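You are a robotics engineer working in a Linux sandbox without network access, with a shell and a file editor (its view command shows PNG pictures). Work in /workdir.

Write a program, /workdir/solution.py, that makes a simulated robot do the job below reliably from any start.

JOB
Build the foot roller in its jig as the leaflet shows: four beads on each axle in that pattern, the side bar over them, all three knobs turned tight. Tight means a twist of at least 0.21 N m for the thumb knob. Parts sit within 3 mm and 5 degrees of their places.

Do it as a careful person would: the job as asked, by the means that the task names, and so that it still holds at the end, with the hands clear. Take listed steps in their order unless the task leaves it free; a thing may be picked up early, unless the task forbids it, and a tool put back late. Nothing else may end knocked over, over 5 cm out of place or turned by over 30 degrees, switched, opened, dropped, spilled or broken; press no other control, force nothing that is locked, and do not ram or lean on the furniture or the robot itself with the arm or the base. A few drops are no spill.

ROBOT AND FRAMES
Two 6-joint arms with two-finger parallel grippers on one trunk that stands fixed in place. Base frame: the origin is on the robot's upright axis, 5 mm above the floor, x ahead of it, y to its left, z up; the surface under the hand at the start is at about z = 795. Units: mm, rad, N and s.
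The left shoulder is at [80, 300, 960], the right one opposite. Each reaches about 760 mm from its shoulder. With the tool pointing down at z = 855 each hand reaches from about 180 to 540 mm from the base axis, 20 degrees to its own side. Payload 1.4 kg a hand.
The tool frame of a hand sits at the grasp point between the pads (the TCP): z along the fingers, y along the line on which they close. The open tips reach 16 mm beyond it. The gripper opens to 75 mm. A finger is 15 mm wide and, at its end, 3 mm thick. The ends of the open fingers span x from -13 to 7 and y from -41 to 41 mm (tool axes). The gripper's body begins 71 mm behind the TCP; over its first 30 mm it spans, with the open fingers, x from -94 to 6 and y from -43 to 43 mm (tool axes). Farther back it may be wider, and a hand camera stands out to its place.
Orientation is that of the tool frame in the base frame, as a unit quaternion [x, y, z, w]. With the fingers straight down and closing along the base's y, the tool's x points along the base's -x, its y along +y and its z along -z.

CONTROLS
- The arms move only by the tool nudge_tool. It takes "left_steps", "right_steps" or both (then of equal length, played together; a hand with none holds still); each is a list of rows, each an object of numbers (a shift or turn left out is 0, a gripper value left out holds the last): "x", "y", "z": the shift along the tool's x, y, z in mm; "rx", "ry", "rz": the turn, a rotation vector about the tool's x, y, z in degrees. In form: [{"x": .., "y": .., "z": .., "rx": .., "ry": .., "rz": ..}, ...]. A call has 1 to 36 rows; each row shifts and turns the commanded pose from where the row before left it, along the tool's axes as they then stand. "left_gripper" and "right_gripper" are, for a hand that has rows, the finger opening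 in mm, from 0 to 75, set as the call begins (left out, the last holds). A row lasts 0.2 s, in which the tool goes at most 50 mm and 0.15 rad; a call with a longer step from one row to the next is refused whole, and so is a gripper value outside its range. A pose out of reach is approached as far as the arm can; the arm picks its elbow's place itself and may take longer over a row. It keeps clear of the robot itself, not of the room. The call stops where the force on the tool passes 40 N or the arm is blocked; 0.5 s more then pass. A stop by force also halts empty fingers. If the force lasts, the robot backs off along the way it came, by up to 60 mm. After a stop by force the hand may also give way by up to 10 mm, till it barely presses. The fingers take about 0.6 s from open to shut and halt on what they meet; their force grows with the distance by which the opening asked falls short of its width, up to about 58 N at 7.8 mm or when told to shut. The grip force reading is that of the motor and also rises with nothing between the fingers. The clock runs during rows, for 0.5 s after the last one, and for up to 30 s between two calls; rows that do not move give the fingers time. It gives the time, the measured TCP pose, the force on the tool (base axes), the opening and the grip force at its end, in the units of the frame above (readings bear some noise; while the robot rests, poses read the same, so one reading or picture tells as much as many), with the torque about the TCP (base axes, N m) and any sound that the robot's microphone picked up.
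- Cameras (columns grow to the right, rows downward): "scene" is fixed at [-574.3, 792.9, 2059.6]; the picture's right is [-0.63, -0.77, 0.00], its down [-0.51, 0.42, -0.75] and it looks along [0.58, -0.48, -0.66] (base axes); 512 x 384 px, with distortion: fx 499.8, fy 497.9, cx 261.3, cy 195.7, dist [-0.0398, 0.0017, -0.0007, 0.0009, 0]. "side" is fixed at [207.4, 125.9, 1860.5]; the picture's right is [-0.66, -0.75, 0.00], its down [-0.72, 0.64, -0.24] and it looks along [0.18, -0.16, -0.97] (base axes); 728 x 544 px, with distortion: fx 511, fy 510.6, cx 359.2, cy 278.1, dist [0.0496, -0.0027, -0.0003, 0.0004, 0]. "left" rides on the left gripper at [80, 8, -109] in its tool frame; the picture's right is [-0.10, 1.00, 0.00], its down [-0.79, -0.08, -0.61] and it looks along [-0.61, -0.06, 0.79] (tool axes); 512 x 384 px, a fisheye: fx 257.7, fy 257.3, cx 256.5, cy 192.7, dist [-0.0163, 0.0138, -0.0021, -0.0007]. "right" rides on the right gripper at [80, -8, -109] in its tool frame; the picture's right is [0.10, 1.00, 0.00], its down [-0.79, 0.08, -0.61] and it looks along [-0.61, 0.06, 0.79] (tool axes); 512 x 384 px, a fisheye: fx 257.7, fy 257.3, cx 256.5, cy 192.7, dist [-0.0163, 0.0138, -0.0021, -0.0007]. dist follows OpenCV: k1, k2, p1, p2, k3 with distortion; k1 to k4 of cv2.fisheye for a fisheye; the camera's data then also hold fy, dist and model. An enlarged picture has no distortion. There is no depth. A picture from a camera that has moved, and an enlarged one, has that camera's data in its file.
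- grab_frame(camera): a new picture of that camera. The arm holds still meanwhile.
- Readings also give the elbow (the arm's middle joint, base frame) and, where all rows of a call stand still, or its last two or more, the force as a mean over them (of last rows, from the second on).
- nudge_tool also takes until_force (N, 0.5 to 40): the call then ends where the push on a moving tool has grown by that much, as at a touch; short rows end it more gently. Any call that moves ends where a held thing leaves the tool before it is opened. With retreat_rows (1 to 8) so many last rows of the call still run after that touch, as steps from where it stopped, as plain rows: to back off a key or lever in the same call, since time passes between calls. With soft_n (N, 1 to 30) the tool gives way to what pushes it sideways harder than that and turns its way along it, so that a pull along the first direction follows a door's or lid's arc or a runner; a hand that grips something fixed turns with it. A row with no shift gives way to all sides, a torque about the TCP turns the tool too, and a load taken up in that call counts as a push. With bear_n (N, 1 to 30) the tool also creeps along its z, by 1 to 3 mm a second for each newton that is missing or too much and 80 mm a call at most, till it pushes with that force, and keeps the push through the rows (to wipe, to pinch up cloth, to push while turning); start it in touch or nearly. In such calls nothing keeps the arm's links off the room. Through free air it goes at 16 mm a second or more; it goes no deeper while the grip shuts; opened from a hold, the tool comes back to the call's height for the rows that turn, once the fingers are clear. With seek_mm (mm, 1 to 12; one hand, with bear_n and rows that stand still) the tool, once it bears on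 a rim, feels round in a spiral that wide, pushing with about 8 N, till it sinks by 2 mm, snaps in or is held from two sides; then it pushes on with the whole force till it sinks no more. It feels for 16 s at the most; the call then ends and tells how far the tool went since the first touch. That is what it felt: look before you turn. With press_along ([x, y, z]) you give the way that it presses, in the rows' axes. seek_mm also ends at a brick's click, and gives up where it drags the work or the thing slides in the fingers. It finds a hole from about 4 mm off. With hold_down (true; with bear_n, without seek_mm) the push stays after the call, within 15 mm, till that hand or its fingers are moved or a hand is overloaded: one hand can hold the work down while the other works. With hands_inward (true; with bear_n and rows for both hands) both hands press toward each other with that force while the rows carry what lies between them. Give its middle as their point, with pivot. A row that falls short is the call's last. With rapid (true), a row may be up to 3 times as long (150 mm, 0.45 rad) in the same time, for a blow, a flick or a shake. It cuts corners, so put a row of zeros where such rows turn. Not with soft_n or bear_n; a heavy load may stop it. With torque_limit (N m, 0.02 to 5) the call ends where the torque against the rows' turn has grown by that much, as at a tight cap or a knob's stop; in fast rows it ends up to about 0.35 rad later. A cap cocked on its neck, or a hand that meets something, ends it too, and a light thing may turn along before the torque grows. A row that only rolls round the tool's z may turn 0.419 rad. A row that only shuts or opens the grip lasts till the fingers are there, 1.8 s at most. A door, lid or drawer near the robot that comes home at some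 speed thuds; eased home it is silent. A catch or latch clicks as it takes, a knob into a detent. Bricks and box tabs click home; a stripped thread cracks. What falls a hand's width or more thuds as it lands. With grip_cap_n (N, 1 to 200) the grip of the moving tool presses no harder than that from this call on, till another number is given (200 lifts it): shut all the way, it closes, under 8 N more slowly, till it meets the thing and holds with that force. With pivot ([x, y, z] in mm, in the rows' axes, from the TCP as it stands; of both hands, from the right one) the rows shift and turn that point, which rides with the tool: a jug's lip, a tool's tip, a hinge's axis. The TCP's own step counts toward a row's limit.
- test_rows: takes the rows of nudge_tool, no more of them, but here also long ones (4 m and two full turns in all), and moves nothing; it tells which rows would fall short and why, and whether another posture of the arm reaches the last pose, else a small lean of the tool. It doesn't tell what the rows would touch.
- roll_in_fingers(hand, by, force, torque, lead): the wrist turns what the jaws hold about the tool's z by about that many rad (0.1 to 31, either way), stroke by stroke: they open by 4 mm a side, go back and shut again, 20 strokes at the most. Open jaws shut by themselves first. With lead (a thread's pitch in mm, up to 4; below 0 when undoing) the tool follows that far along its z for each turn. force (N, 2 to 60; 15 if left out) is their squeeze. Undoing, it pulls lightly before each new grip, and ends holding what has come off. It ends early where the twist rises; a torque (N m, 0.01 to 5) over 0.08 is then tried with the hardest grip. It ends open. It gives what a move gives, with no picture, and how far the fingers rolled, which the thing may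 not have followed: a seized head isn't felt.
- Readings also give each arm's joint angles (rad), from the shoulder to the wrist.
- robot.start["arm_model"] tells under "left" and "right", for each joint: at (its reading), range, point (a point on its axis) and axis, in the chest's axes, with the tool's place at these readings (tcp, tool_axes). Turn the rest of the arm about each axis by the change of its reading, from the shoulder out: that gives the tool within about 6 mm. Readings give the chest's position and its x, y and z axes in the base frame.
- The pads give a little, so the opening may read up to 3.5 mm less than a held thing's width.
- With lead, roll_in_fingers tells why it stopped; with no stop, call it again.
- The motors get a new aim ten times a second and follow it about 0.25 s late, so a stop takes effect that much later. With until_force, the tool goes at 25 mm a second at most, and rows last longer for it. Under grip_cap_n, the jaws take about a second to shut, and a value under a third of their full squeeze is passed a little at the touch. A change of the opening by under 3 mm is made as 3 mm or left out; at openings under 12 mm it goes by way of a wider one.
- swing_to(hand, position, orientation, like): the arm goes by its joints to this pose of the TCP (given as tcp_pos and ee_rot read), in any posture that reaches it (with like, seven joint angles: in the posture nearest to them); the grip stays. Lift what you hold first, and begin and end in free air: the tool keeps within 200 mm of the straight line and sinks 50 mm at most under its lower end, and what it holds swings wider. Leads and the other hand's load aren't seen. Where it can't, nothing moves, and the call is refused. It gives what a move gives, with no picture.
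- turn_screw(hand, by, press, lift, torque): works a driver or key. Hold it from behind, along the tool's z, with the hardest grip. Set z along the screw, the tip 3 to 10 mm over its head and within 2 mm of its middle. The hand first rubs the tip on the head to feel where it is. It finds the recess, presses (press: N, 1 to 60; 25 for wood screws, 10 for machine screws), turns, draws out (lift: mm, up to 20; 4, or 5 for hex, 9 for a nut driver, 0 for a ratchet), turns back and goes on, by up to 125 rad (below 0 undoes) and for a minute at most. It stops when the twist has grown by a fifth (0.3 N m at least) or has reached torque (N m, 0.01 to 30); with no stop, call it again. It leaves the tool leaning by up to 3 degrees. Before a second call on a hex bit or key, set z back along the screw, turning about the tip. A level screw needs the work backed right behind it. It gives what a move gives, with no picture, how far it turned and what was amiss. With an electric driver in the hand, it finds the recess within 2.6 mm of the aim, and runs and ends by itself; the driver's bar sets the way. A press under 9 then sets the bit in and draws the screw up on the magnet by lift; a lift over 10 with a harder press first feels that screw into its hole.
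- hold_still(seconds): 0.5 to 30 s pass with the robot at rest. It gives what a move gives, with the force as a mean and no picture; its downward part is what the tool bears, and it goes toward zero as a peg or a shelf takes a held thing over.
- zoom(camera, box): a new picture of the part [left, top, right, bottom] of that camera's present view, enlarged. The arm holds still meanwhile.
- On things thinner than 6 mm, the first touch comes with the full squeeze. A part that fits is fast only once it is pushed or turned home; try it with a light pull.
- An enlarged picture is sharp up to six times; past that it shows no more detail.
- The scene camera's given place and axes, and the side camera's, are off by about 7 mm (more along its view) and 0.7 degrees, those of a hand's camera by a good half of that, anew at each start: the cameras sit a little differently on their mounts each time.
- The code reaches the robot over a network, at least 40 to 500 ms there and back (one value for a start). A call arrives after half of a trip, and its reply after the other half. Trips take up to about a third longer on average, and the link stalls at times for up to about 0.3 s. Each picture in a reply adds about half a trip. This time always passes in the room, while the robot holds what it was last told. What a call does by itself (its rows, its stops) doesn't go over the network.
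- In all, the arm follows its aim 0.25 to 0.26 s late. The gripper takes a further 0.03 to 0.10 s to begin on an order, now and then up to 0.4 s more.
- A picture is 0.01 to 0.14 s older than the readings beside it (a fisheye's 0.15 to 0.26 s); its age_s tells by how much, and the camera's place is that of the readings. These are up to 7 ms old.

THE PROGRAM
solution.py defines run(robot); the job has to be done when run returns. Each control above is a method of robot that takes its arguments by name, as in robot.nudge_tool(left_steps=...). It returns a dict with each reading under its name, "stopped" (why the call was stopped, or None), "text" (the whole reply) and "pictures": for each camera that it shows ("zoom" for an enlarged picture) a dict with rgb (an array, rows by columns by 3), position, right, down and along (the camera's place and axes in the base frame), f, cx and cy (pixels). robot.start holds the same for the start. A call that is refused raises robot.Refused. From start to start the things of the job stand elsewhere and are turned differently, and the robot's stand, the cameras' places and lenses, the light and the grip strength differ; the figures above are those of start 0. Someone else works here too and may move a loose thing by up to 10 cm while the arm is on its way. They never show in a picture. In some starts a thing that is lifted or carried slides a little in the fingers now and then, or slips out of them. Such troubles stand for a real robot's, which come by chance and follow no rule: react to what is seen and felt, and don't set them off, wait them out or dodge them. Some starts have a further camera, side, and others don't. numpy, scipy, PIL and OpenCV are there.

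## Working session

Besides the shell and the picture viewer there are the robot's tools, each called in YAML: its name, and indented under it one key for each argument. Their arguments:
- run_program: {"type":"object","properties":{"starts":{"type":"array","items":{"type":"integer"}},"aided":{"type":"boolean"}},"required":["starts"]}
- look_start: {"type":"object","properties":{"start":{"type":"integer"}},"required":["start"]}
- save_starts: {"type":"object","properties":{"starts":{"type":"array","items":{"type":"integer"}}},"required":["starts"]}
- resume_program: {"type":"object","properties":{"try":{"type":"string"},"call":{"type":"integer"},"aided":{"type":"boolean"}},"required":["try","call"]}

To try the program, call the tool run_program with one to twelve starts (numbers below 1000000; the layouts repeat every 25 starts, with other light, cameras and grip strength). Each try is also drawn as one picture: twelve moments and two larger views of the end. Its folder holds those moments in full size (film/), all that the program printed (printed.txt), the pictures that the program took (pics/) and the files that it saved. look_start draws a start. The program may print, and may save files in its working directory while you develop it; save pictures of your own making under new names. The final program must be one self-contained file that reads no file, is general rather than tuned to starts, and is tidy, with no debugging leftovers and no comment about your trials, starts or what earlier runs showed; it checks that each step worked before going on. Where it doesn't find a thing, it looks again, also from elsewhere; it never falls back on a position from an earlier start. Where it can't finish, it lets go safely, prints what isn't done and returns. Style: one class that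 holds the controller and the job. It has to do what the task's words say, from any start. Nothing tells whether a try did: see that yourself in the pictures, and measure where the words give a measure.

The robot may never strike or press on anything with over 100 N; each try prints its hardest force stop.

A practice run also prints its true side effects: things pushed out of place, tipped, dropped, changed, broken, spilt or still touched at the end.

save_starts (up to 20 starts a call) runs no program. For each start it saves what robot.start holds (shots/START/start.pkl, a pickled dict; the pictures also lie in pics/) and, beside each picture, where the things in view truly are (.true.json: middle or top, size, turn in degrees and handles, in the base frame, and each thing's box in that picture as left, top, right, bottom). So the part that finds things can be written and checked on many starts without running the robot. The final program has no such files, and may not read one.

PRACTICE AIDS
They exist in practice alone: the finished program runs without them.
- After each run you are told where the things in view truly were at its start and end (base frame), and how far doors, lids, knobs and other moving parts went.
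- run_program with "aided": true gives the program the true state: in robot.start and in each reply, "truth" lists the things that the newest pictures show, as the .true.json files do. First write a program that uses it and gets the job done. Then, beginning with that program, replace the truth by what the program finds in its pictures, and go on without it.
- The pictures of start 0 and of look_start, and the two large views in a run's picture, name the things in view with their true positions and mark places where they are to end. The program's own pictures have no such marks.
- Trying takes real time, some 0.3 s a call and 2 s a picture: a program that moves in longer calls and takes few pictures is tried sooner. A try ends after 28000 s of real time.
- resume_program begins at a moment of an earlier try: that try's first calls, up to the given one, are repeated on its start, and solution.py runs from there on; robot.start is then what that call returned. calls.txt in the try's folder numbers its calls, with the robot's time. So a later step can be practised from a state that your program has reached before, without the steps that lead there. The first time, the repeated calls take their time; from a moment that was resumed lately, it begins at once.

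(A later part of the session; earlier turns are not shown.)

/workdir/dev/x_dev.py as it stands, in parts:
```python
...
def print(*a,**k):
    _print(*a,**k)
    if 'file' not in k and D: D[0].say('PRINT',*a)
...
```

run_program:
  starts: [49,35,36,38,39,40,41,42,43,44,45,46]
  aided: true

```text
start 49: the program ran to its end; ended at 2101 s after 926 calls; force stops 0; side effects: none; picture: runs/028_start49/film.png
truly, at the start (base frame, mm): grooved roller bead middle [365.0, -231.0, 829.0], turned 109.0 degrees; knobbly roller bead middle [503.0, 85.0, 829.0], turned -148.0 degrees; knobbly roller bead middle [286.0, -349.0, 829.0], turned 71.0 degrees; grooved roller bead middle [226.0, -9.0, 825.0], turned 176.0 degrees; smooth roller bead middle [455.0, 203.0, 829.0], turned 82.0 degrees; grooved roller bead middle [386.0, -371.0, 829.0], turned -143.0 degrees; grooved roller bead middle [366.0, 119.0, 829.0], turned 113.0 degrees; smooth roller bead middle [460.0, -359.0, 829.0], turned 167.0 degrees; grooved roller bead middle [264.0, -215.0, 829.0], turned 7.0 degrees; knobbly roller bead middle [378.0, -300.0, 829.0], turned -151.0 degrees; knobbly roller bead middle [227.0, 91.0, 825.0], turned 139.0 degrees; grooved roller bead middle [222.0, 194.0, 825.0], turned 123.0 degrees; roller side bar middle [339.0, -76.0, 832.0], turned -89.0 degrees; thumb knob middle [395.0, 63.0, 827.0], turned -78.0 degrees; thumb knob middle [268.0, -77.0, 827.0], turned -89.0 degrees; thumb knob middle [307.0, -278.0, 827.0], turned 150.0 degrees
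truly, at the end (base frame, mm): grooved roller bead middle [438.0, -132.0, 845.0], turned 130.0 degrees; knobbly roller bead middle [437.0, -12.0, 871.0], turned -177.0 degrees; knobbly roller bead middle [438.0, -132.0, 897.0], turned 115.0 degrees; grooved roller bead middle [438.0, -132.0, 923.0], turned -155.0 degrees; smooth roller bead middle [437.0, -72.0, 923.0], turned 36.0 degrees; grooved roller bead middle [437.0, -72.0, 871.0], turned -134.0 degrees; grooved roller bead middle [437.0, -12.0, 845.0], turned 120.0 degrees; smooth roller bead middle [438.0, -72.0, 845.0], turned 157.0 degrees; grooved roller bead middle [437.0, -72.0, 897.0], turned -9.0 degrees; knobbly roller bead middle [438.0, -132.0, 871.0], turned -119.0 degrees; knobbly roller bead middle [436.0, -12.0, 897.0], turned 33.0 degrees; grooved roller bead middle [436.0, -12.0, 923.0], turned 30.0 degrees; roller side bar middle [437.0, -73.0, 945.0], turned -89.0 degrees; thumb knob middle [437.0, -12.0, 965.0], turned -101.0 degrees; thumb knob middle [437.0, -72.0, 965.0], turned -124.0 degrees; thumb knob middle [438.0, -132.0, 965.0], turned 127.0 degrees
The foot roller is built and its three knobs are tight.

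start 35: the program ran to its end; ended at 1907 s after 1020 calls; force stops 0; side effects: none; picture: runs/028_start35/film.png
truly, at the start (base frame, mm): grooved roller bead middle [456.0, -154.0, 829.0], turned -91.0 degrees; knobbly roller bead middle [604.0, 271.0, 826.0], turned -166.0 degrees; knobbly roller bead middle [388.0, -249.0, 829.0], turned -33.0 degrees; grooved roller bead middle [317.0, 178.0, 827.0], turned -47.0 degrees; smooth roller bead middle [506.0, 297.0, 829.0], turned -73.0 degrees; grooved roller bead middle [484.0, -238.0, 829.0], turned -139.0 degrees; grooved roller bead middle [399.0, 229.0, 829.0], turned 17.0 degrees; smooth roller bead middle [372.0, -358.0, 820.0], turned 66.0 degrees; grooved roller bead middle [386.0, -144.0, 829.0], turned -67.0 degrees; knobbly roller bead middle [565.0, -164.0, 829.0], turned -10.0 degrees; knobbly roller bead middle [459.0, 176.0, 829.0], turned -91.0 degrees; grooved roller bead middle [349.0, 347.0, 820.0], turned 38.0 degrees; roller side bar middle [420.0, 12.0, 832.0], turned -91.0 degrees; thumb knob middle [335.0, -21.0, 828.0], turned 142.0 degrees; thumb knob middle [536.0, 174.0, 828.0], turned -29.0 degrees; thumb knob middle [325.0, -135.0, 828.0], turned -93.0 degrees
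truly, at the end (base frame, mm): grooved roller bead middle [518.0, 11.0, 871.0], turned -103.0 degrees; knobbly roller bead middle [520.0, 72.0, 897.0], turned 151.0 degrees; knobbly roller bead middle [517.0, -49.0, 871.0], turned 6.0 degrees; grooved roller bead middle [519.0, 71.0, 923.0], turned 31.0 degrees; smooth roller bead middle [518.0, 12.0, 845.0], turned -90.0 degrees; grooved roller bead middle [517.0, -49.0, 845.0], turned -95.0 degrees; grooved roller bead middle [520.0, 71.0, 845.0], turned -12.0 degrees; smooth roller bead middle [518.0, 11.0, 923.0], turned 125.0 degrees; grooved roller bead middle [518.0, 12.0, 897.0], turned -35.0 degrees; knobbly roller bead middle [516.0, -49.0, 897.0], turned 20.0 degrees; knobbly roller bead middle [519.0, 71.0, 871.0], turned -108.0 degrees; grooved roller bead middle [516.0, -48.0, 923.0], turned -47.0 degrees; roller side bar middle [517.0, 11.0, 946.0], turned -91.0 degrees; thumb knob middle [518.0, 11.0, 965.0], turned 130.0 degrees; thumb knob middle [519.0, 71.0, 965.0], turned -55.0 degrees; thumb knob middle [517.0, -49.0, 965.0], turned -107.0 degrees
The foot roller is built and its three knobs are tight.

start 36: the program ran to its end; ended at 1916 s after 965 calls; force stops 0; side effects: none; picture: runs/028_start36/film.png
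truly, at the start (base frame, mm): grooved roller bead middle [588.0, -291.0, 819.0], turned 123.0 degrees; knobbly roller bead middle [599.0, 193.0, 816.0], turned -83.0 degrees; knobbly roller bead middle [521.0, -279.0, 819.0], turned -12.0 degrees; grooved roller bead middle [609.0, 36.0, 815.0], turned 130.0 degrees; smooth roller bead middle [402.0, 296.0, 815.0], turned -173.0 degrees; grooved roller bead middle [504.0, -349.0, 810.0], turned -51.0 degrees; grooved roller bead middle [466.0, 334.0, 810.0], turned -76.0 degrees; smooth roller bead middle [427.0, -363.0, 810.0], turned 68.0 degrees; grooved roller bead middle [339.0, -191.0, 819.0], turned -122.0 degrees; knobbly roller bead middle [410.0, -218.0, 819.0], turned 23.0 degrees; knobbly roller bead middle [494.0, 120.0, 819.0], turned 36.0 degrees; grooved roller bead middle [531.0, 216.0, 819.0], turned 15.0 degrees; roller side bar middle [422.0, -19.0, 822.0], turned -89.0 degrees; thumb knob middle [313.0, 72.0, 808.0], turned 109.0 degrees; thumb knob middle [338.0, 160.0, 817.0], turned -105.0 degrees; thumb knob middle [361.0, 89.0, 817.0], turned -166.0 degrees
truly, at the end (base frame, mm): grooved roller bead middle [520.0, -15.0, 861.0], turned 136.0 degrees; knobbly roller bead middle [520.0, 45.0, 887.0], turned -130.0 degrees; knobbly roller bead middle [521.0, -75.0, 861.0], turned 26.0 degrees; grooved roller bead middle [520.0, 44.0, 913.0], turned 107.0 degrees; smooth roller bead middle [520.0, -16.0, 913.0], turned 42.0 degrees; grooved roller bead middle [521.0, -76.0, 913.0], turned 28.0 degrees; grooved roller bead middle [520.0, -15.0, 887.0], turned -139.0 degrees; smooth roller bead middle [520.0, -16.0, 835.0], turned 84.0 degrees; grooved roller bead middle [521.0, -76.0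, 835.0], turned -109.0 degrees; knobbly roller bead middle [520.0, 44.0, 861.0], turned 36.0 degrees; knobbly roller bead middle [521.0, -76.0, 887.0], turned 43.0 degrees; grooved roller bead middle [519.0, 44.0, 835.0], turned -31.0 degrees; roller side bar middle [519.0, -16.0, 935.0], turned -89.0 degrees; thumb knob middle [519.0, 44.0, 955.0], turned 94.0 degrees; thumb knob middle [521.0, -76.0, 955.0], turned 157.0 degrees; thumb knob middle [520.0, -16.0, 955.0], turned 165.0 degrees
The foot roller is built and its three knobs are tight.

start 38: the program ran to its end; ended at 1998 s after 942 calls; force stops 0; side effects: none; picture: runs/028_start38/film.png
truly, at the start (base frame, mm): grooved roller bead middle [489.0, -204.0, 822.0], turned 58.0 degrees; knobbly roller bead middle [532.0, 258.0, 818.0], turned -132.0 degrees; knobbly roller bead middle [317.0, -382.0, 813.0], turned -108.0 degrees; grooved roller bead middle [455.0, 126.0, 822.0], turned -160.0 degrees; smooth roller bead middle [296.0, 251.0, 822.0], turned 87.0 degrees; grooved roller bead middle [436.0, -384.0, 813.0], turned -75.0 degrees; grooved roller bead middle [361.0, 313.0, 813.0], turned 31.0 degrees; smooth roller bead middle [487.0, -272.0, 822.0], turned -87.0 degrees; grooved roller bead middle [326.0, -245.0, 822.0], turned -78.0 degrees; knobbly roller bead middle [390.0, -261.0, 822.0], turned -2.0 degrees; knobbly roller bead middle [364.0, 136.0, 822.0], turned 1.0 degrees; grooved roller bead middle [443.0, 204.0, 822.0], turned -92.0 degrees; roller side bar middle [357.0, -38.0, 825.0], turned -87.0 degrees; thumb knob middle [250.0, -124.0, 812.0], turned 23.0 degrees; thumb knob middle [376.0, -166.0, 821.0], turned -112.0 degrees; thumb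 knob middle [284.0, 146.0, 821.0], turned -40.0 degrees
truly, at the end (base frame, mm): grooved roller bead middle [458.0, -93.0, 838.0], turned 40.0 degrees; knobbly roller bead middle [454.0, 28.0, 890.0], turned 180.0 degrees; knobbly roller bead middle [459.0, -93.0, 890.0], turned -34.0 degrees; grooved roller bead middle [454.0, 27.0, 838.0], turned -172.0 degrees; smooth roller bead middle [456.0, -32.0, 916.0], turned 88.0 degrees; grooved roller bead middle [459.0, -93.0, 916.0], turned -20.0 degrees; grooved roller bead middle [454.0, 27.0, 916.0], turned -22.0 degrees; smooth roller bead middle [456.0, -33.0, 838.0], turned -93.0 degrees; grooved roller bead middle [455.0, -33.0, 890.0], turned -27.0 degrees; knobbly roller bead middle [458.0, -92.0, 864.0], turned 31.0 degrees; knobbly roller bead middle [454.0, 27.0, 864.0], turned -21.0 degrees; grooved roller bead middle [456.0, -32.0, 864.0], turned -142.0 degrees; roller side bar middle [455.0, -33.0, 939.0], turned -88.0 degrees; thumb knob middle [453.0, 27.0, 958.0], turned -20.0 degrees; thumb knob middle [456.0, -33.0, 958.0], turned -123.0 degrees; thumb knob middle [458.0, -93.0, 958.0], turned -97.0 degrees
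The foot roller is built and its three knobs are tight.

start 39: the program ran to its end; ended at 2436 s after 1225 calls; force stops 0; side effects: none; picture: runs/028_start39/film.png
truly, at the start (base frame, mm): grooved roller bead middle [375.0, -206.0, 829.0], turned -162.0 degrees; knobbly roller bead middle [524.0, 86.0, 825.0], turned -150.0 degrees; knobbly roller bead middle [248.0, -355.0, 826.0], turned -70.0 degrees; grooved roller bead middle [448.0, 105.0, 829.0], turned -73.0 degrees; smooth roller bead middle [254.0, 145.0, 829.0], turned -41.0 degrees; grooved roller bead middle [448.0, -306.0, 829.0], turned -98.0 degrees; grooved roller bead middle [403.0, 328.0, 820.0], turned 68.0 degrees; smooth roller bead middle [424.0, -405.0, 820.0], turned 11.0 degrees; grooved roller bead middle [525.0, -249.0, 827.0], turned -48.0 degrees; knobbly roller bead middle [261.0, -159.0, 829.0], turned -4.0 degrees; knobbly roller bead middle [368.0, 125.0, 829.0], turned 34.0 degrees; grooved roller bead middle [327.0, 235.0, 829.0], turned -45.0 degrees; roller side bar middle [340.0, -53.0, 832.0], turned -89.0 degrees; thumb knob middle [228.0, 35.0, 819.0], turned -41.0 degrees; thumb knob middle [268.0, -55.0, 828.0], turned -89.0 degrees; thumb knob middle [333.0, -278.0, 828.0], turned -24.0 degrees
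truly, at the end (base frame, mm): grooved roller bead middle [440.0, -50.0, 871.0], turned -165.0 degrees; knobbly roller bead middle [440.0, -109.0, 897.0], turned 135.0 degrees; knobbly roller bead middle [439.0, 10.0, 897.0], turned 117.0 degrees; grooved roller bead middle [439.0, 11.0, 845.0], turned -95.0 degrees; smooth roller bead middle [440.0, -50.0, 923.0], turned -26.0 degrees; grooved roller bead middle [440.0, -109.0, 845.0], turned -61.0 degrees; grooved roller bead middle [438.0, 10.0, 923.0], turned 11.0 degrees; smooth roller bead middle [440.0, -50.0, 845.0], turned 59.0 degrees; grooved roller bead middle [440.0, -109.0, 923.0], turned -4.0 degrees; knobbly roller bead middle [440.0, -109.0, 871.0], turned -34.0 degrees; knobbly roller bead middle [439.0, 11.0, 871.0], turned 15.0 degrees; grooved roller bead middle [440.0, -50.0, 897.0], turned -98.0 degrees; roller side bar middle [439.0, -50.0, 946.0], turned -89.0 degrees; thumb knob middle [438.0, 10.0, 965.0], turned -12.0 degrees; thumb knob middle [440.0, -110.0, 965.0], turned -139.0 degrees; thumb knob middle [439.0, -50.0, 965.0], turned -72.0 degrees
Looking again, as the grooved bead left the fingers.
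Looking again, as the grooved bead left the fingers.
The foot roller is built and its three knobs are tight.

start 40: the program ran to its end; ended at 2148 s after 952 calls; force stops 0; side effects: none; picture: runs/028_start40/film.png
truly, at the start (base frame, mm): grooved roller bead middle [233.0, -229.0, 823.0], turned 55.0 degrees; knobbly roller bead middle [510.0, 72.0, 827.0], turned 171.0 degrees; knobbly roller bead middle [392.0, -381.0, 823.0], turned 1.0 degrees; grooved roller bead middle [325.0, 93.0, 827.0], turned 20.0 degrees; smooth roller bead middle [432.0, 145.0, 827.0], turned 138.0 degrees; grooved roller bead middle [308.0, -355.0, 827.0], turned 47.0 degrees; grooved roller bead middle [458.0, 221.0, 827.0], turned -74.0 degrees; smooth roller bead middle [474.0, -345.0, 827.0], turned 121.0 degrees; grooved roller bead middle [239.0, -49.0, 823.0], turned -117.0 degrees; knobbly roller bead middle [534.0, -244.0, 823.0], turned 43.0 degrees; knobbly roller bead middle [535.0, 152.0, 824.0], turned -95.0 degrees; grooved roller bead middle [319.0, 245.0, 824.0], turned 146.0 degrees; roller side bar middle [349.0, -68.0, 830.0], turned -91.0 degrees; thumb knob middle [245.0, 92.0, 817.0], turned 71.0 degrees; thumb knob middle [369.0, -220.0, 826.0], turned 36.0 degrees; thumb knob middle [240.0, -134.0, 817.0], turned -18.0 degrees
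truly, at the end (base frame, mm): grooved roller bead middle [449.0, -9.0, 921.0], turned 142.0 degrees; knobbly roller bead middle [450.0, -9.0, 895.0], turned 118.0 degrees; knobbly roller bead middle [445.0, -129.0, 895.0], turned 130.0 degrees; grooved roller bead middle [448.0, -9.0, 843.0], turned 12.0 degrees; smooth roller bead middle [447.0, -69.0, 921.0], turned 107.0 degrees; grooved roller bead middle [447.0, -69.0, 869.0], turned 122.0 degrees; grooved roller bead middle [446.0, -129.0, 843.0], turned -106.0 degrees; smooth roller bead middle [448.0, -69.0, 843.0], turned 148.0 degrees; grooved roller bead middle [445.0, -129.0, 921.0], turned 123.0 degrees; knobbly roller bead middle [445.0, -129.0, 869.0], turned 80.0 degrees; knobbly roller bead middle [449.0, -9.0, 869.0], turned -134.0 degrees; grooved roller bead middle [447.0, -69.0, 895.0], turned -8.0 degrees; roller side bar middle [446.0, -70.0, 944.0], turned -92.0 degrees; thumb knob middle [449.0, -9.0, 963.0], turned 94.0 degrees; thumb knob middle [447.0, -69.0, 963.0], turned 18.0 degrees; thumb knob middle [445.0, -129.0, 963.0], turned -7.0 degrees
The foot roller is built and its three knobs are tight.

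start 41: the program ran to its end; ended at 3434 s after 1853 calls; force stops 0; side effects: none; picture: runs/028_start41/film.png
truly, at the start (base frame, mm): grooved roller bead middle [583.0, -416.0, 825.0], turned 113.0 degrees; knobbly roller bead middle [601.0, 58.0, 828.0], turned 12.0 degrees; knobbly roller bead middle [338.0, -391.0, 828.0], turned 41.0 degrees; grooved roller bead middle [343.0, -1.0, 828.0], turned 12.0 degrees; smooth roller bead middle [519.0, 238.0, 819.0], turned -135.0 degrees; grooved roller bead middle [504.0, -410.0, 828.0], turned -98.0 degrees; grooved roller bead middle [397.0, 174.0, 823.0], turned -123.0 degrees; smooth roller bead middle [379.0, -472.0, 819.0], turned 70.0 degrees; grooved roller bead middle [589.0, -324.0, 826.0], turned -16.0 degrees; knobbly roller bead middle [445.0, -314.0, 828.0], turned -173.0 degrees; knobbly roller bead middle [584.0, -13.0, 828.0], turned -38.0 degrees; grooved roller bead middle [426.0, 102.0, 828.0], turned -101.0 degrees; roller side bar middle [424.0, -146.0, 831.0], turned -95.0 degrees; thumb knob middle [361.0, -95.0, 826.0], turned -103.0 degrees; thumb knob middle [331.0, -193.0, 826.0], turned 108.0 degrees; thumb knob middle [603.0, -242.0, 817.0], turned -57.0 degrees
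truly, at the end (base frame, mm): grooved roller bead middle [528.0, -94.0, 922.0], turned 113.0 degrees; knobbly roller bead middle [528.0, -94.0, 870.0], turned -14.0 degrees; knobbly roller bead middle [516.0, -214.0, 896.0], turned 94.0 degrees; grooved roller bead middle [516.0, -214.0, 844.0], turned 4.0 degrees; smooth roller bead middle [522.0, -154.0, 922.0], turned -152.0 degrees; grooved roller bead middle [522.0, -154.0, 870.0], turned -85.0 degrees; grooved roller bead middle [522.0, -154.0, 896.0], turned 173.0 degrees; smooth roller bead middle [523.0, -154.0, 844.0], turned 121.0 degrees; grooved roller bead middle [516.0, -213.0, 922.0], turned 19.0 degrees; knobbly roller bead middle [516.0, -213.0, 870.0], turned -134.0 degrees; knobbly roller bead middle [528.0, -94.0, 896.0], turned -25.0 degrees; grooved roller bead middle [528.0, -94.0, 844.0], turned -125.0 degrees; roller side bar middle [522.0, -154.0, 944.0], turned -96.0 degrees; thumb knob middle [516.0, -214.0, 964.0], turned -129.0 degrees; thumb knob middle [522.0, -154.0, 964.0], turned 90.0 degrees; thumb knob middle [528.0, -94.0, 964.0], turned -100.0 degrees
Looking again, as the smooth bead doesn't go on its axle.
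Looking again, as the smooth bead lies too far askew in the fingers.
Looking again, as no grooved bead is seen where a hand can take it.
Looking again, as the side bar doesn't go on its axle.
Looking again, as the thumb knob isn't where it was seen.
The foot roller is built and its three knobs are tight.

start 42: the program ran to its end; ended at 2283 s after 1150 calls; force stops 0; side effects: none; picture: runs/028_start42/film.png
truly, at the start (base frame, mm): grooved roller bead middle [416.0, -227.0, 828.0], turned 117.0 degrees; knobbly roller bead middle [548.0, 80.0, 828.0], turned 156.0 degrees; knobbly roller bead middle [292.0, -352.0, 828.0], turned 47.0 degrees; grooved roller bead middle [319.0, 81.0, 828.0], turned 81.0 degrees; smooth roller bead middle [446.0, 226.0, 825.0], turned 160.0 degrees; grooved roller bead middle [443.0, -360.0, 828.0], turned 13.0 degrees; grooved roller bead middle [342.0, 234.0, 824.0], turned -69.0 degrees; smooth roller bead middle [362.0, -387.0, 825.0], turned 10.0 degrees; grooved roller bead middle [344.0, -270.0, 828.0], turned -66.0 degrees; knobbly roller bead middle [517.0, -349.0, 828.0], turned 121.0 degrees; knobbly roller bead middle [548.0, 141.0, 828.0], turned -93.0 degrees; grooved roller bead middle [364.0, 150.0, 828.0], turned 25.0 degrees; roller side bar middle [389.0, -79.0, 831.0], turned -93.0 degrees; thumb knob middle [336.0, -207.0, 826.0], turned -91.0 degrees; thumb knob middle [439.0, 93.0, 826.0], turned -45.0 degrees; thumb knob middle [317.0, -46.0, 826.0], turned 161.0 degrees
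truly, at the end (base frame, mm): grooved roller bead middle [485.0, -142.0, 844.0], turned 137.0 degrees; knobbly roller bead middle [491.0, -23.0, 870.0], turned 166.0 degrees; knobbly roller bead middle [484.0, -142.0, 896.0], turned 127.0 degrees; grooved roller bead middle [491.0, -23.0, 844.0], turned 71.0 degrees; smooth roller bead middle [487.0, -83.0, 922.0], turned 20.0 degrees; grooved roller bead middle [487.0, -83.0, 896.0], turned 84.0 degrees; grooved roller bead middle [491.0, -23.0, 922.0], turned 152.0 degrees; smooth roller bead middle [487.0, -82.0, 844.0], turned 118.0 degrees; grooved roller bead middle [487.0, -83.0, 870.0], turned -5.0 degrees; knobbly roller bead middle [484.0, -142.0, 870.0], turned 165.0 degrees; knobbly roller bead middle [491.0, -23.0, 896.0], turned -130.0 degrees; grooved roller bead middle [485.0, -143.0, 922.0], turned 4.0 degrees; roller side bar middle [487.0, -83.0, 944.0], turned -93.0 degrees; thumb knob middle [484.0, -142.0, 964.0], turned -109.0 degrees; thumb knob middle [487.0, -82.0, 964.0], turned -86.0 degrees; thumb knob middle [491.0, -23.0, 964.0], turned 142.0 degrees
Looking again, as the thumb knob left the fingers.
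The foot roller is built and its three knobs are tight.

start 43: the program ran to its end; ended at 2443 s after 1200 calls; force stops 0; side effects: none; picture: runs/028_start43/film.png
truly, at the start (base frame, mm): grooved roller bead middle [350.0, -291.0, 815.0], turned 100.0 degrees; knobbly roller bead middle [529.0, 65.0, 813.0], turned 16.0 degrees; knobbly roller bead middle [399.0, -468.0, 806.0], turned 0.0 degrees; grooved roller bead middle [274.0, 65.0, 815.0], turned 83.0 degrees; smooth roller bead middle [458.0, 197.0, 815.0], turned 72.0 degrees; grooved roller bead middle [280.0, -359.0, 815.0], turned -134.0 degrees; grooved roller bead middle [232.0, 146.0, 806.0], turned -160.0 degrees; smooth roller bead middle [349.0, -399.0, 811.0], turned -167.0 degrees; grooved roller bead middle [241.0, -219.0, 813.0], turned -6.0 degrees; knobbly roller bead middle [526.0, -270.0, 813.0], turned -46.0 degrees; knobbly roller bead middle [396.0, 60.0, 815.0], turned -156.0 degrees; grooved roller bead middle [282.0, 237.0, 806.0], turned 150.0 degrees; roller side bar middle [347.0, -85.0, 818.0], turned -91.0 degrees; thumb knob middle [276.0, -18.0, 814.0], turned -91.0 degrees; thumb knob middle [275.0, -84.0, 814.0], turned -91.0 degrees; thumb knob middle [236.0, -161.0, 805.0], turned 45.0 degrees
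truly, at the end (base frame, mm): grooved roller bead middle [445.0, -146.0, 831.0], turned 141.0 degrees; knobbly roller bead middle [448.0, -26.0, 857.0], turned -19.0 degrees; knobbly roller bead middle [448.0, -26.0, 883.0], turned 145.0 degrees; grooved roller bead middle [447.0, -25.0, 831.0], turned 101.0 degrees; smooth roller bead middle [446.0, -86.0, 831.0], turned 43.0 degrees; grooved roller bead middle [446.0, -86.0, 857.0], turned -99.0 degrees; grooved roller bead middle [446.0, -86.0, 883.0], turned -134.0 degrees; smooth roller bead middle [445.0, -86.0, 909.0], turned -41.0 degrees; grooved roller bead middle [448.0, -26.0, 909.0], turned 64.0 degrees; knobbly roller bead middle [444.0, -146.0, 883.0], turned 0.0 degrees; knobbly roller bead middle [445.0, -146.0, 857.0], turned -173.0 degrees; grooved roller bead middle [444.0, -146.0, 909.0], turned 117.0 degrees; roller side bar middle [445.0, -86.0, 932.0], turned -91.0 degrees; thumb knob middle [445.0, -146.0, 951.0], turned -138.0 degrees; thumb knob middle [446.0, -86.0, 951.0], turned -127.0 degrees; thumb knob middle [447.0, -26.0, 951.0], turned 52.0 degrees
Looking again, as the grooved bead left the fingers.
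Looking again, as the knobbly bead isn't where it was seen.
The foot roller is built and its three knobs are tight.

start 44: the program ran to its end; ended at 2986 s after 1252 calls; force stops 0; side effects: none; picture: runs/028_start44/film.png
truly, at the start (base frame, mm): grooved roller bead middle [417.0, -336.0, 829.0], turned 144.0 degrees; knobbly roller bead middle [511.0, 6.0, 829.0], turned -92.0 degrees; knobbly roller bead middle [300.0, -418.0, 829.0], turned -92.0 degrees; grooved roller bead middle [287.0, -17.0, 829.0], turned -158.0 degrees; smooth roller bead middle [493.0, 78.0, 829.0], turned 85.0 degrees; grooved roller bead middle [398.0, -498.0, 820.0], turned 160.0 degrees; grooved roller bead middle [346.0, 136.0, 829.0], turned -133.0 degrees; smooth roller bead middle [295.0, -530.0, 820.0], turned -173.0 degrees; grooved roller bead middle [255.0, -284.0, 829.0], turned -110.0 degrees; knobbly roller bead middle [525.0, -375.0, 825.0], turned 98.0 degrees; knobbly roller bead middle [419.0, 6.0, 829.0], turned -96.0 degrees; grooved roller bead middle [478.0, 153.0, 825.0], turned -178.0 degrees; roller side bar middle [363.0, -153.0, 832.0], turned -96.0 degrees; thumb knob middle [299.0, -80.0, 828.0], turned -96.0 degrees; thumb knob middle [291.0, -145.0, 828.0], turned -96.0 degrees; thumb knob middle [332.0, -294.0, 828.0], turned -67.0 degrees
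truly, at the end (base frame, mm): grooved roller bead middle [454.0, -224.0, 845.0], turned 172.0 degrees; knobbly roller bead middle [467.0, -104.0, 871.0], turned -113.0 degrees; knobbly roller bead middle [467.0, -105.0, 897.0], turned -27.0 degrees; grooved roller bead middle [461.0, -164.0, 871.0], turned 141.0 degrees; smooth roller bead middle [461.0, -164.0, 845.0], turned 62.0 degrees; grooved roller bead middle [453.0, -224.0, 923.0], turned -137.0 degrees; grooved roller bead middle [468.0, -104.0, 845.0], turned -161.0 degrees; smooth roller bead middle [461.0, -164.0, 923.0], turned -85.0 degrees; grooved roller bead middle [461.0, -164.0, 897.0], turned -55.0 degrees; knobbly roller bead middle [454.0, -224.0, 871.0], turned 143.0 degrees; knobbly roller bead middle [453.0, -224.0, 897.0], turned -101.0 degrees; grooved roller bead middle [467.0, -105.0, 923.0], turned 53.0 degrees; roller side bar middle [460.0, -164.0, 946.0], turned -97.0 degrees; thumb knob middle [453.0, -224.0, 965.0], turned -138.0 degrees; thumb knob middle [468.0, -105.0, 965.0], turned -145.0 degrees; thumb knob middle [461.0, -164.0, 965.0], turned -66.0 degrees
Looking again, as the grooved bead doesn't go on its axle.
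The foot roller is built and its three knobs are tight.

start 45: the program ran to its end; ended at 2227 s after 1033 calls; force stops 0; side effects: none; picture: runs/028_start45/film.png
truly, at the start (base frame, mm): grooved roller bead middle [591.0, -201.0, 816.0], turned -23.0 degrees; knobbly roller bead middle [506.0, 21.0, 820.0], turned 1.0 degrees; knobbly roller bead middle [370.0, -474.0, 811.0], turned 90.0 degrees; grooved roller bead middle [342.0, 9.0, 820.0], turned 170.0 degrees; smooth roller bead middle [459.0, 84.0, 820.0], turned -69.0 degrees; grooved roller bead middle [452.0, -464.0, 811.0], turned 176.0 degrees; grooved roller bead middle [326.0, 121.0, 820.0], turned 95.0 degrees; smooth roller bead middle [378.0, -387.0, 820.0], turned -101.0 degrees; grooved roller bead middle [332.0, -282.0, 820.0], turned -128.0 degrees; knobbly roller bead middle [546.0, -337.0, 820.0], turned 92.0 degrees; knobbly roller bead middle [588.0, -17.0, 817.0], turned 2.0 degrees; grooved roller bead middle [422.0, 265.0, 811.0], turned -100.0 degrees; roller side bar middle [404.0, -113.0, 823.0], turned -91.0 degrees; thumb knob middle [298.0, 63.0, 809.0], turned 180.0 degrees; thumb knob middle [335.0, -225.0, 818.0], turned 179.0 degrees; thumb knob middle [296.0, -144.0, 811.0], turned -51.0 degrees
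truly, at the end (base frame, mm): grooved roller bead middle [501.0, -174.0, 914.0], turned 2.0 degrees; knobbly roller bead middle [505.0, -54.0, 862.0], turned 36.0 degrees; knobbly roller bead middle [501.0, -175.0, 888.0], turned 155.0 degrees; grooved roller bead middle [500.0, -174.0, 836.0], turned 160.0 degrees; smooth roller bead middle [503.0, -114.0, 914.0], turned -77.0 degrees; grooved roller bead middle [503.0, -114.0, 888.0], turned -106.0 degrees; grooved roller bead middle [504.0, -55.0, 836.0], turned 86.0 degrees; smooth roller bead middle [502.0, -115.0, 836.0], turned -82.0 degrees; grooved roller bead middle [503.0, -115.0, 862.0], turned -102.0 degrees; knobbly roller bead middle [501.0, -174.0, 862.0], turned 137.0 degrees; knobbly roller bead middle [505.0, -54.0, 888.0], turned -32.0 degrees; grooved roller bead middle [505.0, -55.0, 914.0], turned -118.0 degrees; roller side bar middle [502.0, -114.0, 936.0], turned -92.0 degrees; thumb knob middle [501.0, -174.0, 956.0], turned 168.0 degrees; thumb knob middle [502.0, -114.0, 956.0], turned 169.0 degrees; thumb knob middle [504.0, -54.0, 956.0], turned 104.0 degrees
Looking again, as the grooved bead left the fingers.
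The foot roller is built and its three knobs are tight.

start 46: the program ran to its end; ended at 1847 s after 942 calls; force stops 0; side effects: none; picture: runs/028_start46/film.png
truly, at the start (base frame, mm): grooved roller bead middle [427.0, -189.0, 825.0], turned -95.0 degrees; knobbly roller bead middle [564.0, 114.0, 825.0], turned -12.0 degrees; knobbly roller bead middle [419.0, -387.0, 816.0], turned 12.0 degrees; grooved roller bead middle [329.0, 141.0, 825.0], turned -157.0 degrees; smooth roller bead middle [533.0, 243.0, 825.0], turned 163.0 degrees; grooved roller bead middle [392.0, -320.0, 825.0], turned 86.0 degrees; grooved roller bead middle [423.0, 203.0, 825.0], turned 153.0 degrees; smooth roller bead middle [471.0, -288.0, 825.0], turned 179.0 degrees; grooved roller bead middle [310.0, -150.0, 825.0], turned 106.0 degrees; knobbly roller bead middle [578.0, -182.0, 821.0], turned -137.0 degrees; knobbly roller bead middle [438.0, 135.0, 825.0], turned 161.0 degrees; grooved roller bead middle [391.0, 296.0, 821.0], turned -22.0 degrees; roller side bar middle [403.0, -21.0, 828.0], turned -95.0 degrees; thumb knob middle [337.0, 51.0, 824.0], turned -95.0 degrees; thumb knob middle [487.0, -202.0, 824.0], turned -67.0 degrees; thumb knob middle [289.0, -73.0, 815.0], turned 81.0 degrees
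truly, at the end (base frame, mm): grooved roller bead middle [495.0, -88.0, 841.0], turned -66.0 degrees; knobbly roller bead middle [506.0, 32.0, 893.0], turned 1.0 degrees; knobbly roller bead middle [495.0, -88.0, 893.0], turned 67.0 degrees; grooved roller bead middle [496.0, -88.0, 919.0], turned 179.0 degrees; smooth roller bead middle [500.0, -28.0, 919.0], turned 89.0 degrees; grooved roller bead middle [501.0, -28.0, 867.0], turned 152.0 degrees; grooved roller bead middle [506.0, 32.0, 841.0], turned 120.0 degrees; smooth roller bead middle [501.0, -29.0, 841.0], turned -177.0 degrees; grooved roller bead middle [501.0, -29.0, 893.0], turned 126.0 degrees; knobbly roller bead middle [496.0, -88.0, 867.0], turned -90.0 degrees; knobbly roller bead middle [506.0, 31.0, 867.0], turned 145.0 degrees; grooved roller bead middle [506.0, 32.0, 919.0], turned -148.0 degrees; roller side bar middle [500.0, -29.0, 942.0], turned -95.0 degrees; thumb knob middle [495.0, -88.0, 961.0], turned -149.0 degrees; thumb knob middle [501.0, -28.0, 961.0], turned -68.0 degrees; thumb knob middle [506.0, 32.0, 961.0], turned 56.0 degrees
The foot roller is built and its three knobs are tight.
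```

```bash
cd /workdir; cp -r src dev/src_028; grep -h END runs/028_*/log.txt | tr '\n' ' '; echo; grep -c -E 'STOP|TEXT' runs/028_*/log.txt | tr '\n' ' '; echo; grep -E 'STOP|TEXT' runs/028_*/log.txt | sed 's/runs.028_//; s/.log.txt//' | cut -c1-200 | head -30; echo; grep -E 'CK|PRINT|parts|take|way|set_down|frame' runs/028_start41/log.txt | grep -v fit@ | cut -c1-260 | head -70
```

```text
[1020 1907] END t=4394 [965 1916] END t=4212 [942 1998] END t=4546 [1225 2436] END t=4873 [952 2148] END t=4435 [1853 3434] END t=5728 [1150 2283] END t=4631 [1200 2443] END t=4475 [1252 2986] END t=5875 [1033 2227] END t=4266 [942 1847] END t=4019 [926 2101] END t=4536 
runs/028_start35/log.txt:0 runs/028_start36/log.txt:0 runs/028_start38/log.txt:0 runs/028_start39/log.txt:4 runs/028_start40/log.txt:0 runs/028_start41/log.txt:1 runs/028_start42/log.txt:2 runs/028_start43/log.txt:3 runs/028_start44/log.txt:0 runs/028_start45/log.txt:2 runs/028_start46/log.txt:0 runs/028_start49/log.txt:0 
start39:[518 894] STOP stopped in row 7 (right hand): the held thing left the tool; the commanded pose is now the measured one
start39:[518 894] TEXT stopped in row 7 (right hand): the held thing left the tool; the commanded pose is now the measured one
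start39:[629 1117] STOP stopped in row 7 (right hand): the held thing left the tool; the commanded pose is now the measured one
start39:[629 1117] TEXT stopped in row 7 (right hand): the held thing left the tool; the commanded pose is now the measured one
start41:[555 864] TEXT left hand out of reach, approached as far as the arm can: row 1 (row 1: the arm is stretched; short by 12.0 mm and 0.017 rad)
start42:[719 1370] STOP stopped in row 9 (right hand): the held thing left the tool; the commanded pose is now the measured one
start42:[719 1370] TEXT stopped in row 9 (right hand): the held thing left the tool; the commanded pose is now the measured one
start43:[191 375] STOP stopped in row 8 (right hand): the held thing left the tool; the commanded pose is now the measured one
start43:[191 375] TEXT stopped in row 8 (right hand): the held thing left the tool; the commanded pose is now the measured one
start43:[1004 2066] TEXT right hand out of reach, approached as far as the arm can: row 7 (row 7: the arm would meet the robot's body; short by 7.0 mm and 0.0 rad)
start45:[449 878] STOP stopped in row 4 (left hand): the held thing left the tool; the commanded pose is now the measured one
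start45:[449 878] TEXT stopped in row 4 (left hand): the held thing left the tool; the commanded pose is now the measured one

[70 113] parts s(515,236,13 t0)/0.81 B(419,-148,25 t0)/0.76 T(356,-97,20 t0)/0.69 s(373,-474,13 t0)/0.66 k(333,-393,22 t0)/0.66 k(440,-316,22 t0)/0.65 k(579,-15,22 t0)/0.64 k(596,55,21 t0)/0.64 g(422,101,22 t0)/0.63 T(326,-195,20 t0)/0.60 g(499,-412,23 t0)/0.5
[70 113] frame [ 517.6  -157.19   23.96] 85 0.57 0
[70 113] CK STEP 0 smooth bead t=499
[70 113] take right s(373,-474,13 t0) lean 50 head -48 merit 6.0
[82 172]  way lean 51 head 5 low 28 sweep 0 merit -5.4 eye [416.  97. 151.]
[123 213] CK STEP 1 grooved bead t=629
[123 213] take right g(339,-3,22 t0) lean 50 head 42 merit 8.8
[138 254]  way lean 51 head 35 low 19 sweep 0 merit -2.6 eye [328. -11. 152.]
[157 276] CK STEP 2 grooved bead t=721
[157 276] take left g(422,101,22 t0) lean 50 head -34 merit 8.9
[171 311]  way lean 52 head -55 low 28 sweep 0 merit -3.3 eye [ 281. -227.  152.]
[232 374] CK STEP 3 grooved bead t=912
[232 374] take right g(499,-412,23 t0) lean 35 head -12 merit 8.6
[245 410]  way lean 36 head 5 low 19 sweep 0 merit -3.3 eye [415.  97. 165.]
[269 436] CK STEP 4 knobbly bead t=986
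[269 436] take right k(440,-316,22 t0) lean 45 head -5 merit 11.0
[282 474]  way lean 47 head 34 low 0 sweep 0 merit -1.1 eye [327. -13. 164.]
[301 500] CK STEP 5 knobbly bead t=1088
[301 500] take left k(596,55,21 t0) lean 50 head -27 merit 9.9
[315 533]  way lean 52 head -55 low 0 sweep 0 merit -2.0 eye [ 280. -225.  166.]
[334 555] CK STEP 6 grooved bead t=1164
[334 555] take right g(393,172,18 t17) lean 55 head 80 merit 7.0
[347 594]  way lean 55 head 15 low 10 sweep 0 merit -4.0 eye [376. 115. 268.]
[366 613] CK STEP 7 knobbly bead t=1246
[366 613] take right k(333,-393,22 t0) lean 30 head -19 merit 11.4
[389 660]  way lean 30 head 35 low 0 sweep 0 merit -0.6 eye [327. -13. 177.]
[409 681] CK STEP 8 knobbly bead t=1371
[409 681] take left k(579,-15,22 t0) lean 50 head -70 merit 9.6
[423 715]  way lean 51 head -55 low 0 sweep 0 merit -1.9 eye [ 281. -226.  178.]
[442 734] CK STEP 9 smooth bead t=1442
[442 734] take left s(515,236,13 t0) lean 55 head -12 merit -2.8
[456 768]  way lean 56 head -25 low 0 sweep 0 merit -8.5 eye [ 333. -362.  187.]
[559 867] PRINT Looking again, as the smooth bead doesn't go on its axle.
[560 870] set_down s(515,236,13 t0)
[673 1083] parts s(514,237,12 t0)/0.71 B(420,-148,25 t0)/0.70 T(356,-97,20 t0)/0.64 T(327,-195,20 t0)/0.61 T(599,-245,11 t8)/0.52 g(584,-327,22 t30)/0.38 g(735,-319,21 t32)/0.38
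[673 1083] take left s(514,237,12 t0) lean 55 head -8 merit -3.2
[680 1126] PRINT Looking again, as the smooth bead lies too far askew in the fingers.
[681 1128] set_down s(514,237,12 t0)
[789 1323] parts s(514,238,13 t0)/0.75 B(420,-148,25 t0)/0.64 T(356,-97,21 t0)/0.61 T(327,-196,20 t0)/0.53 T(599,-244,10 t9)/0.50 g(587,-327,17 t28)/0.42 g(765,-288,24 t32)/0.41
[789 1323] take left s(514,238,13 t0) lean 55 head -12 merit -3.0
[802 1380]  way lean 55 head -25 low 0 sweep 0 merit -8.2 eye [ 331. -360.  189.]
[833 1410] CK STEP 10 grooved bead t=2228
[833 1410] take right g(587,-327,17 t28) lean 55 head -1 merit 8.8
[849 1450]  way lean 55 head 35 low 0 sweep 0 merit -2.8 eye [328. -13. 189.]
[868 1474] CK STEP 11 grooved bead t=2308
[868 1474] PRINT Looking again, as no grooved bead is seen where a hand can take it.
[977 1681] parts B(420,-148,25 t0)/0.71 T(356,-97,20 t0)/0.63 T(327,-195,20 t0)/0.60 T(599,-244,11 t9)/0.50 g(578,-419,19 t25)/0.43
[977 1681] take right g(578,-419,19 t25) lean 50 head -5 merit 5.2
[990 1738]  way lean 50 head -5 low 0 sweep 0 merit -6.2 eye [421. 157. 190.]
[1010 1757] CK STEP 12 side bar t=2600
[1010 1757] take right B(420,-148,25 t0) lean 50 head 85 merit 3.2
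[1023 1793]  way lean 50 head 84 low 0 sweep 0 merit -7.1 eye [253. -77. 179.]
[1192 1940] PRINT Looking again, as the side bar doesn't go on its axle.
[1193 1942] set_down B(420,-148,25 t0)
[1309 2163] parts T(356,-97,20 t0)/0.67 B(418,-150,25 t0)/0.62 T(327,-196,21 t0)/0.59 T(599,-244,10 t7)/0.49
[1309 2163] take right B(418,-150,25 t0) lean 50 head 87 merit 3.1
[1321 2212]  way lean 49 head 85 low 0 sweep 0 merit -6.9 eye [251. -77. 179.]
[1335 2224] CK STEP 13 thumb knob t=3143
[1335 2224] take right T(327,-196,21 t0) lean 35 head 22 merit 8.8
[1349 2262]  way lean 37 head 34 low 0 sweep 70 merit -3.8 eye [302. 149. 298.]
[1466 2543] CK STEP 14 thumb knob t=3939
[1466 2543] take right T(356,-97,20 t0) lean 30 head 29 merit 9.2
[1477 2570]  way lean 32 head 35 low 0 sweep 70 merit -3.8 eye [297.  88. 299.]
[1589 2845] CK STEP 15 thumb knob t=4677
[1589 2845] take right T(599,-244,10 t7) lean 30 head -84 merit -2.2
[1593 2862] PRINT Looking again, as the thumb knob isn't where it was seen.
[1699 3064] parts T(599,-244,10 t0)/0.40
[1699 3064] take right T(599,-244,10 t0) lean 50 head 69 merit -4.1
[1710 3119]  way lean 51 head 55 low 0 sweep 70 merit -2.2 eye [325. 142. 298.]
[1853 3434] PRINT The foot roller is built and its three knobs are tight.
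```

```bash
cd /workdir && cat > dev/t45.py <<'E'
import sys,glob,re,numpy as np
for f in sorted(glob.glob('/workdir/runs/%s_*/log.txt'%sys.argv[1])):
    for blk in re.split(r'CK STEP',open(f).read())[1:]:
        if 'thumb' not in blk[:12]: continue
        T=[(int(a),float(b)) for a,b in re.findall(r'twist (\d+) (\S+)',blk)][1:]
        if not T: continue
        t=np.array([b for a,b in T]); H=re.findall(r'height_of (\S+) .*?\] \[\s*(\S+)\s+(\S+)\s+(\S+)\s*\]',blk)
        print(f.split('/')[3][4:],'n',len(t),'sw',T[0][0],'free %.2f/%.2f'%(np.median(t),t[:-5].max()),'end',*t[-5:],'h',*['%.1f'%(float(h[3])-133.5) for h in H],'unsettled',len(re.findall('settle False',blk)))
E
python3 dev/t45.py 028
```

```text
start35 n 30 sw 120 free 0.07/0.09 end 0.06 0.08 0.31 0.54 0.7 h 5.4 4.0 2.3 0.7 -0.1 unsettled 0
start35 n 35 sw 120 free 0.07/0.12 end 0.07 0.24 0.51 0.35 0.61 h 5.8 3.8 2.2 0.5 -0.1 unsettled 0
start35 n 30 sw 130 free 0.06/0.10 end 0.03 0.07 0.32 0.53 0.57 h 5.7 3.9 2.0 0.1 0.0 unsettled 0
start36 n 35 sw 120 free 0.06/0.10 end 0.03 0.19 0.45 0.68 0.48 h 5.4 3.8 2.1 0.5 0.0 unsettled 0
start36 n 36 sw 130 free 0.07/0.11 end 0.1 0.51 0.33 0.45 0.57 h 5.7 3.9 1.7 -0.1 0.1 unsettled 0
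start36 n 34 sw 120 free 0.06/0.10 end 0.06 0.05 0.07 0.5 0.52 h 5.8 3.9 2.2 0.7 0.0 unsettled 0
start38 n 33 sw 140 free 0.06/0.09 end 0.11 0.08 0.38 0.73 0.58 h 5.6 3.6 1.6 -0.1 0.0 unsettled 0
start38 n 32 sw 140 free 0.07/0.09 end 0.08 0.08 0.08 0.49 0.62 h 5.6 3.5 1.3 -0.2 -0.1 unsettled 0
start38 n 34 sw 140 free 0.07/0.11 end 0.09 0.1 0.18 0.57 0.52 h 5.8 3.5 1.7 -0.1 -0.1 unsettled 1
start39 n 33 sw 140 free 0.06/0.08 end 0.06 0.12 0.26 0.55 0.59 h 5.6 3.6 1.6 -0.2 -0.1 unsettled 0
start39 n 33 sw 140 free 0.05/0.10 end 0.06 0.03 0.19 0.7 0.57 h 5.6 3.6 1.5 -0.4 -0.1 unsettled 0
start39 n 35 sw 130 free 0.07/0.12 end 0.07 0.07 0.25 0.52 0.54 h 5.7 3.8 1.7 0.0 -0.1 unsettled 0
start40 n 32 sw 140 free 0.06/0.11 end 0.11 0.04 0.17 0.59 0.69 h 5.6 3.7 1.7 -0.2 -0.1 unsettled 0
start40 n 33 sw 140 free 0.06/0.12 end 0.06 0.08 0.41 0.66 0.72 h 5.7 3.6 1.4 -0.2 0.0 unsettled 0
start40 n 34 sw 130 free 0.06/0.12 end 0.03 0.05 0.14 0.51 0.56 h 5.8 3.7 1.9 0.1 0.1 unsettled 0
start41 n 30 sw 120 free 0.08/0.11 end 0.07 0.08 0.34 0.55 0.82 h 5.6 4.0 2.2 0.6 -0.1 unsettled 0
start41 n 29 sw 130 free 0.07/0.10 end 0.08 0.07 0.2 0.54 0.74 h 5.8 3.9 2.1 0.3 0.1 unsettled 0
start41 n 33 sw 100 free 0.07/0.10 end 0.08 0.04 0.37 0.63 0.51 h 4.3 5.0 5.6 4.3 2.9 1.5 0.1 -0.1 unsettled 0
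start42 n 33 sw 140 free 0.07/0.11 end 0.08 0.1 0.35 0.68 0.48 h 5.6 3.6 1.7 -0.2 -0.2 unsettled 0
start42 n 28 sw 140 free 0.07/0.11 end 0.05 0.07 0.41 0.7 0.57 h 1.0 1.0 5.7 3.7 1.8 -0.1 0.0 unsettled 0
start42 n 38 sw 110 free 0.07/0.12 end 0.08 0.05 0.21 0.56 0.53 h 5.7 3.9 2.3 0.8 0.1 0.1 unsettled 0
start43 n 32 sw 140 free 0.06/0.12 end 0.1 0.07 0.21 0.57 0.6 h 5.6 3.6 1.6 -0.2 -0.2 unsettled 0
start43 n 33 sw 140 free 0.07/0.09 end 0.12 0.16 0.21 0.74 0.52 h 5.6 3.5 1.4 -0.5 -0.1 unsettled 0
start43 n 30 sw 130 free 0.07/0.13 end 0.03 0.08 0.36 0.61 0.8 h 5.8 4.2 2.4 0.6 0.1 unsettled 6
start44 n 33 sw 140 free 0.06/0.10 end 0.05 0.16 0.41 0.59 0.6 h 5.3 3.6 1.5 -0.3 0.0 unsettled 0
start44 n 32 sw 140 free 0.07/0.10 end 0.1 0.07 0.17 0.54 0.77 h 5.7 3.4 1.5 -0.2 0.0 unsettled 1
start44 n 27 sw 140 free 0.07/0.09 end 0.09 0.07 0.11 0.48 0.74 h 5.7 3.9 1.8 0.0 0.1 unsettled 0
start45 n 34 sw 130 free 0.07/0.09 end 0.09 0.07 0.15 0.5 0.54 h 5.5 3.7 1.9 0.0 -0.1 unsettled 0
start45 n 32 sw 140 free 0.06/0.10 end 0.09 0.07 0.12 0.46 0.74 h 5.7 3.7 1.5 -0.2 -0.1 unsettled 0
start45 n 30 sw 120 free 0.08/0.11 end 0.06 0.09 0.21 0.55 0.82 h 5.5 4.1 2.5 0.8 0.0 unsettled 0
start46 n 35 sw 130 free 0.06/0.10 end 0.01 0.16 0.37 0.63 0.63 h 5.5 3.7 1.8 0.0 -0.2 unsettled 0
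start46 n 42 sw 140 free 0.06/0.10 end 0.03 0.08 0.09 0.47 0.53 h 5.6 3.5 0.2 -0.2 0.1 unsettled 0
start46 n 31 sw 120 free 0.08/0.12 end 0.08 0.09 0.33 0.67 0.68 h 5.9 3.9 2.2 0.7 0.0 unsettled 0
start49 n 32 sw 140 free 0.06/0.09 end 0.08 0.03 0.28 0.67 0.52 h 5.7 3.7 1.6 -0.2 -0.2 unsettled 0
start49 n 33 sw 140 free 0.06/0.10 end 0.06 0.08 0.45 0.62 0.63 h 5.7 3.6 1.5 -0.3 -0.2 unsettled 0
start49 n 32 sw 140 free 0.07/0.09 end 0.08 0.45 0.53 0.45 0.5 h 5.7 3.8 1.8 0.2 0.0 unsettled 0
```

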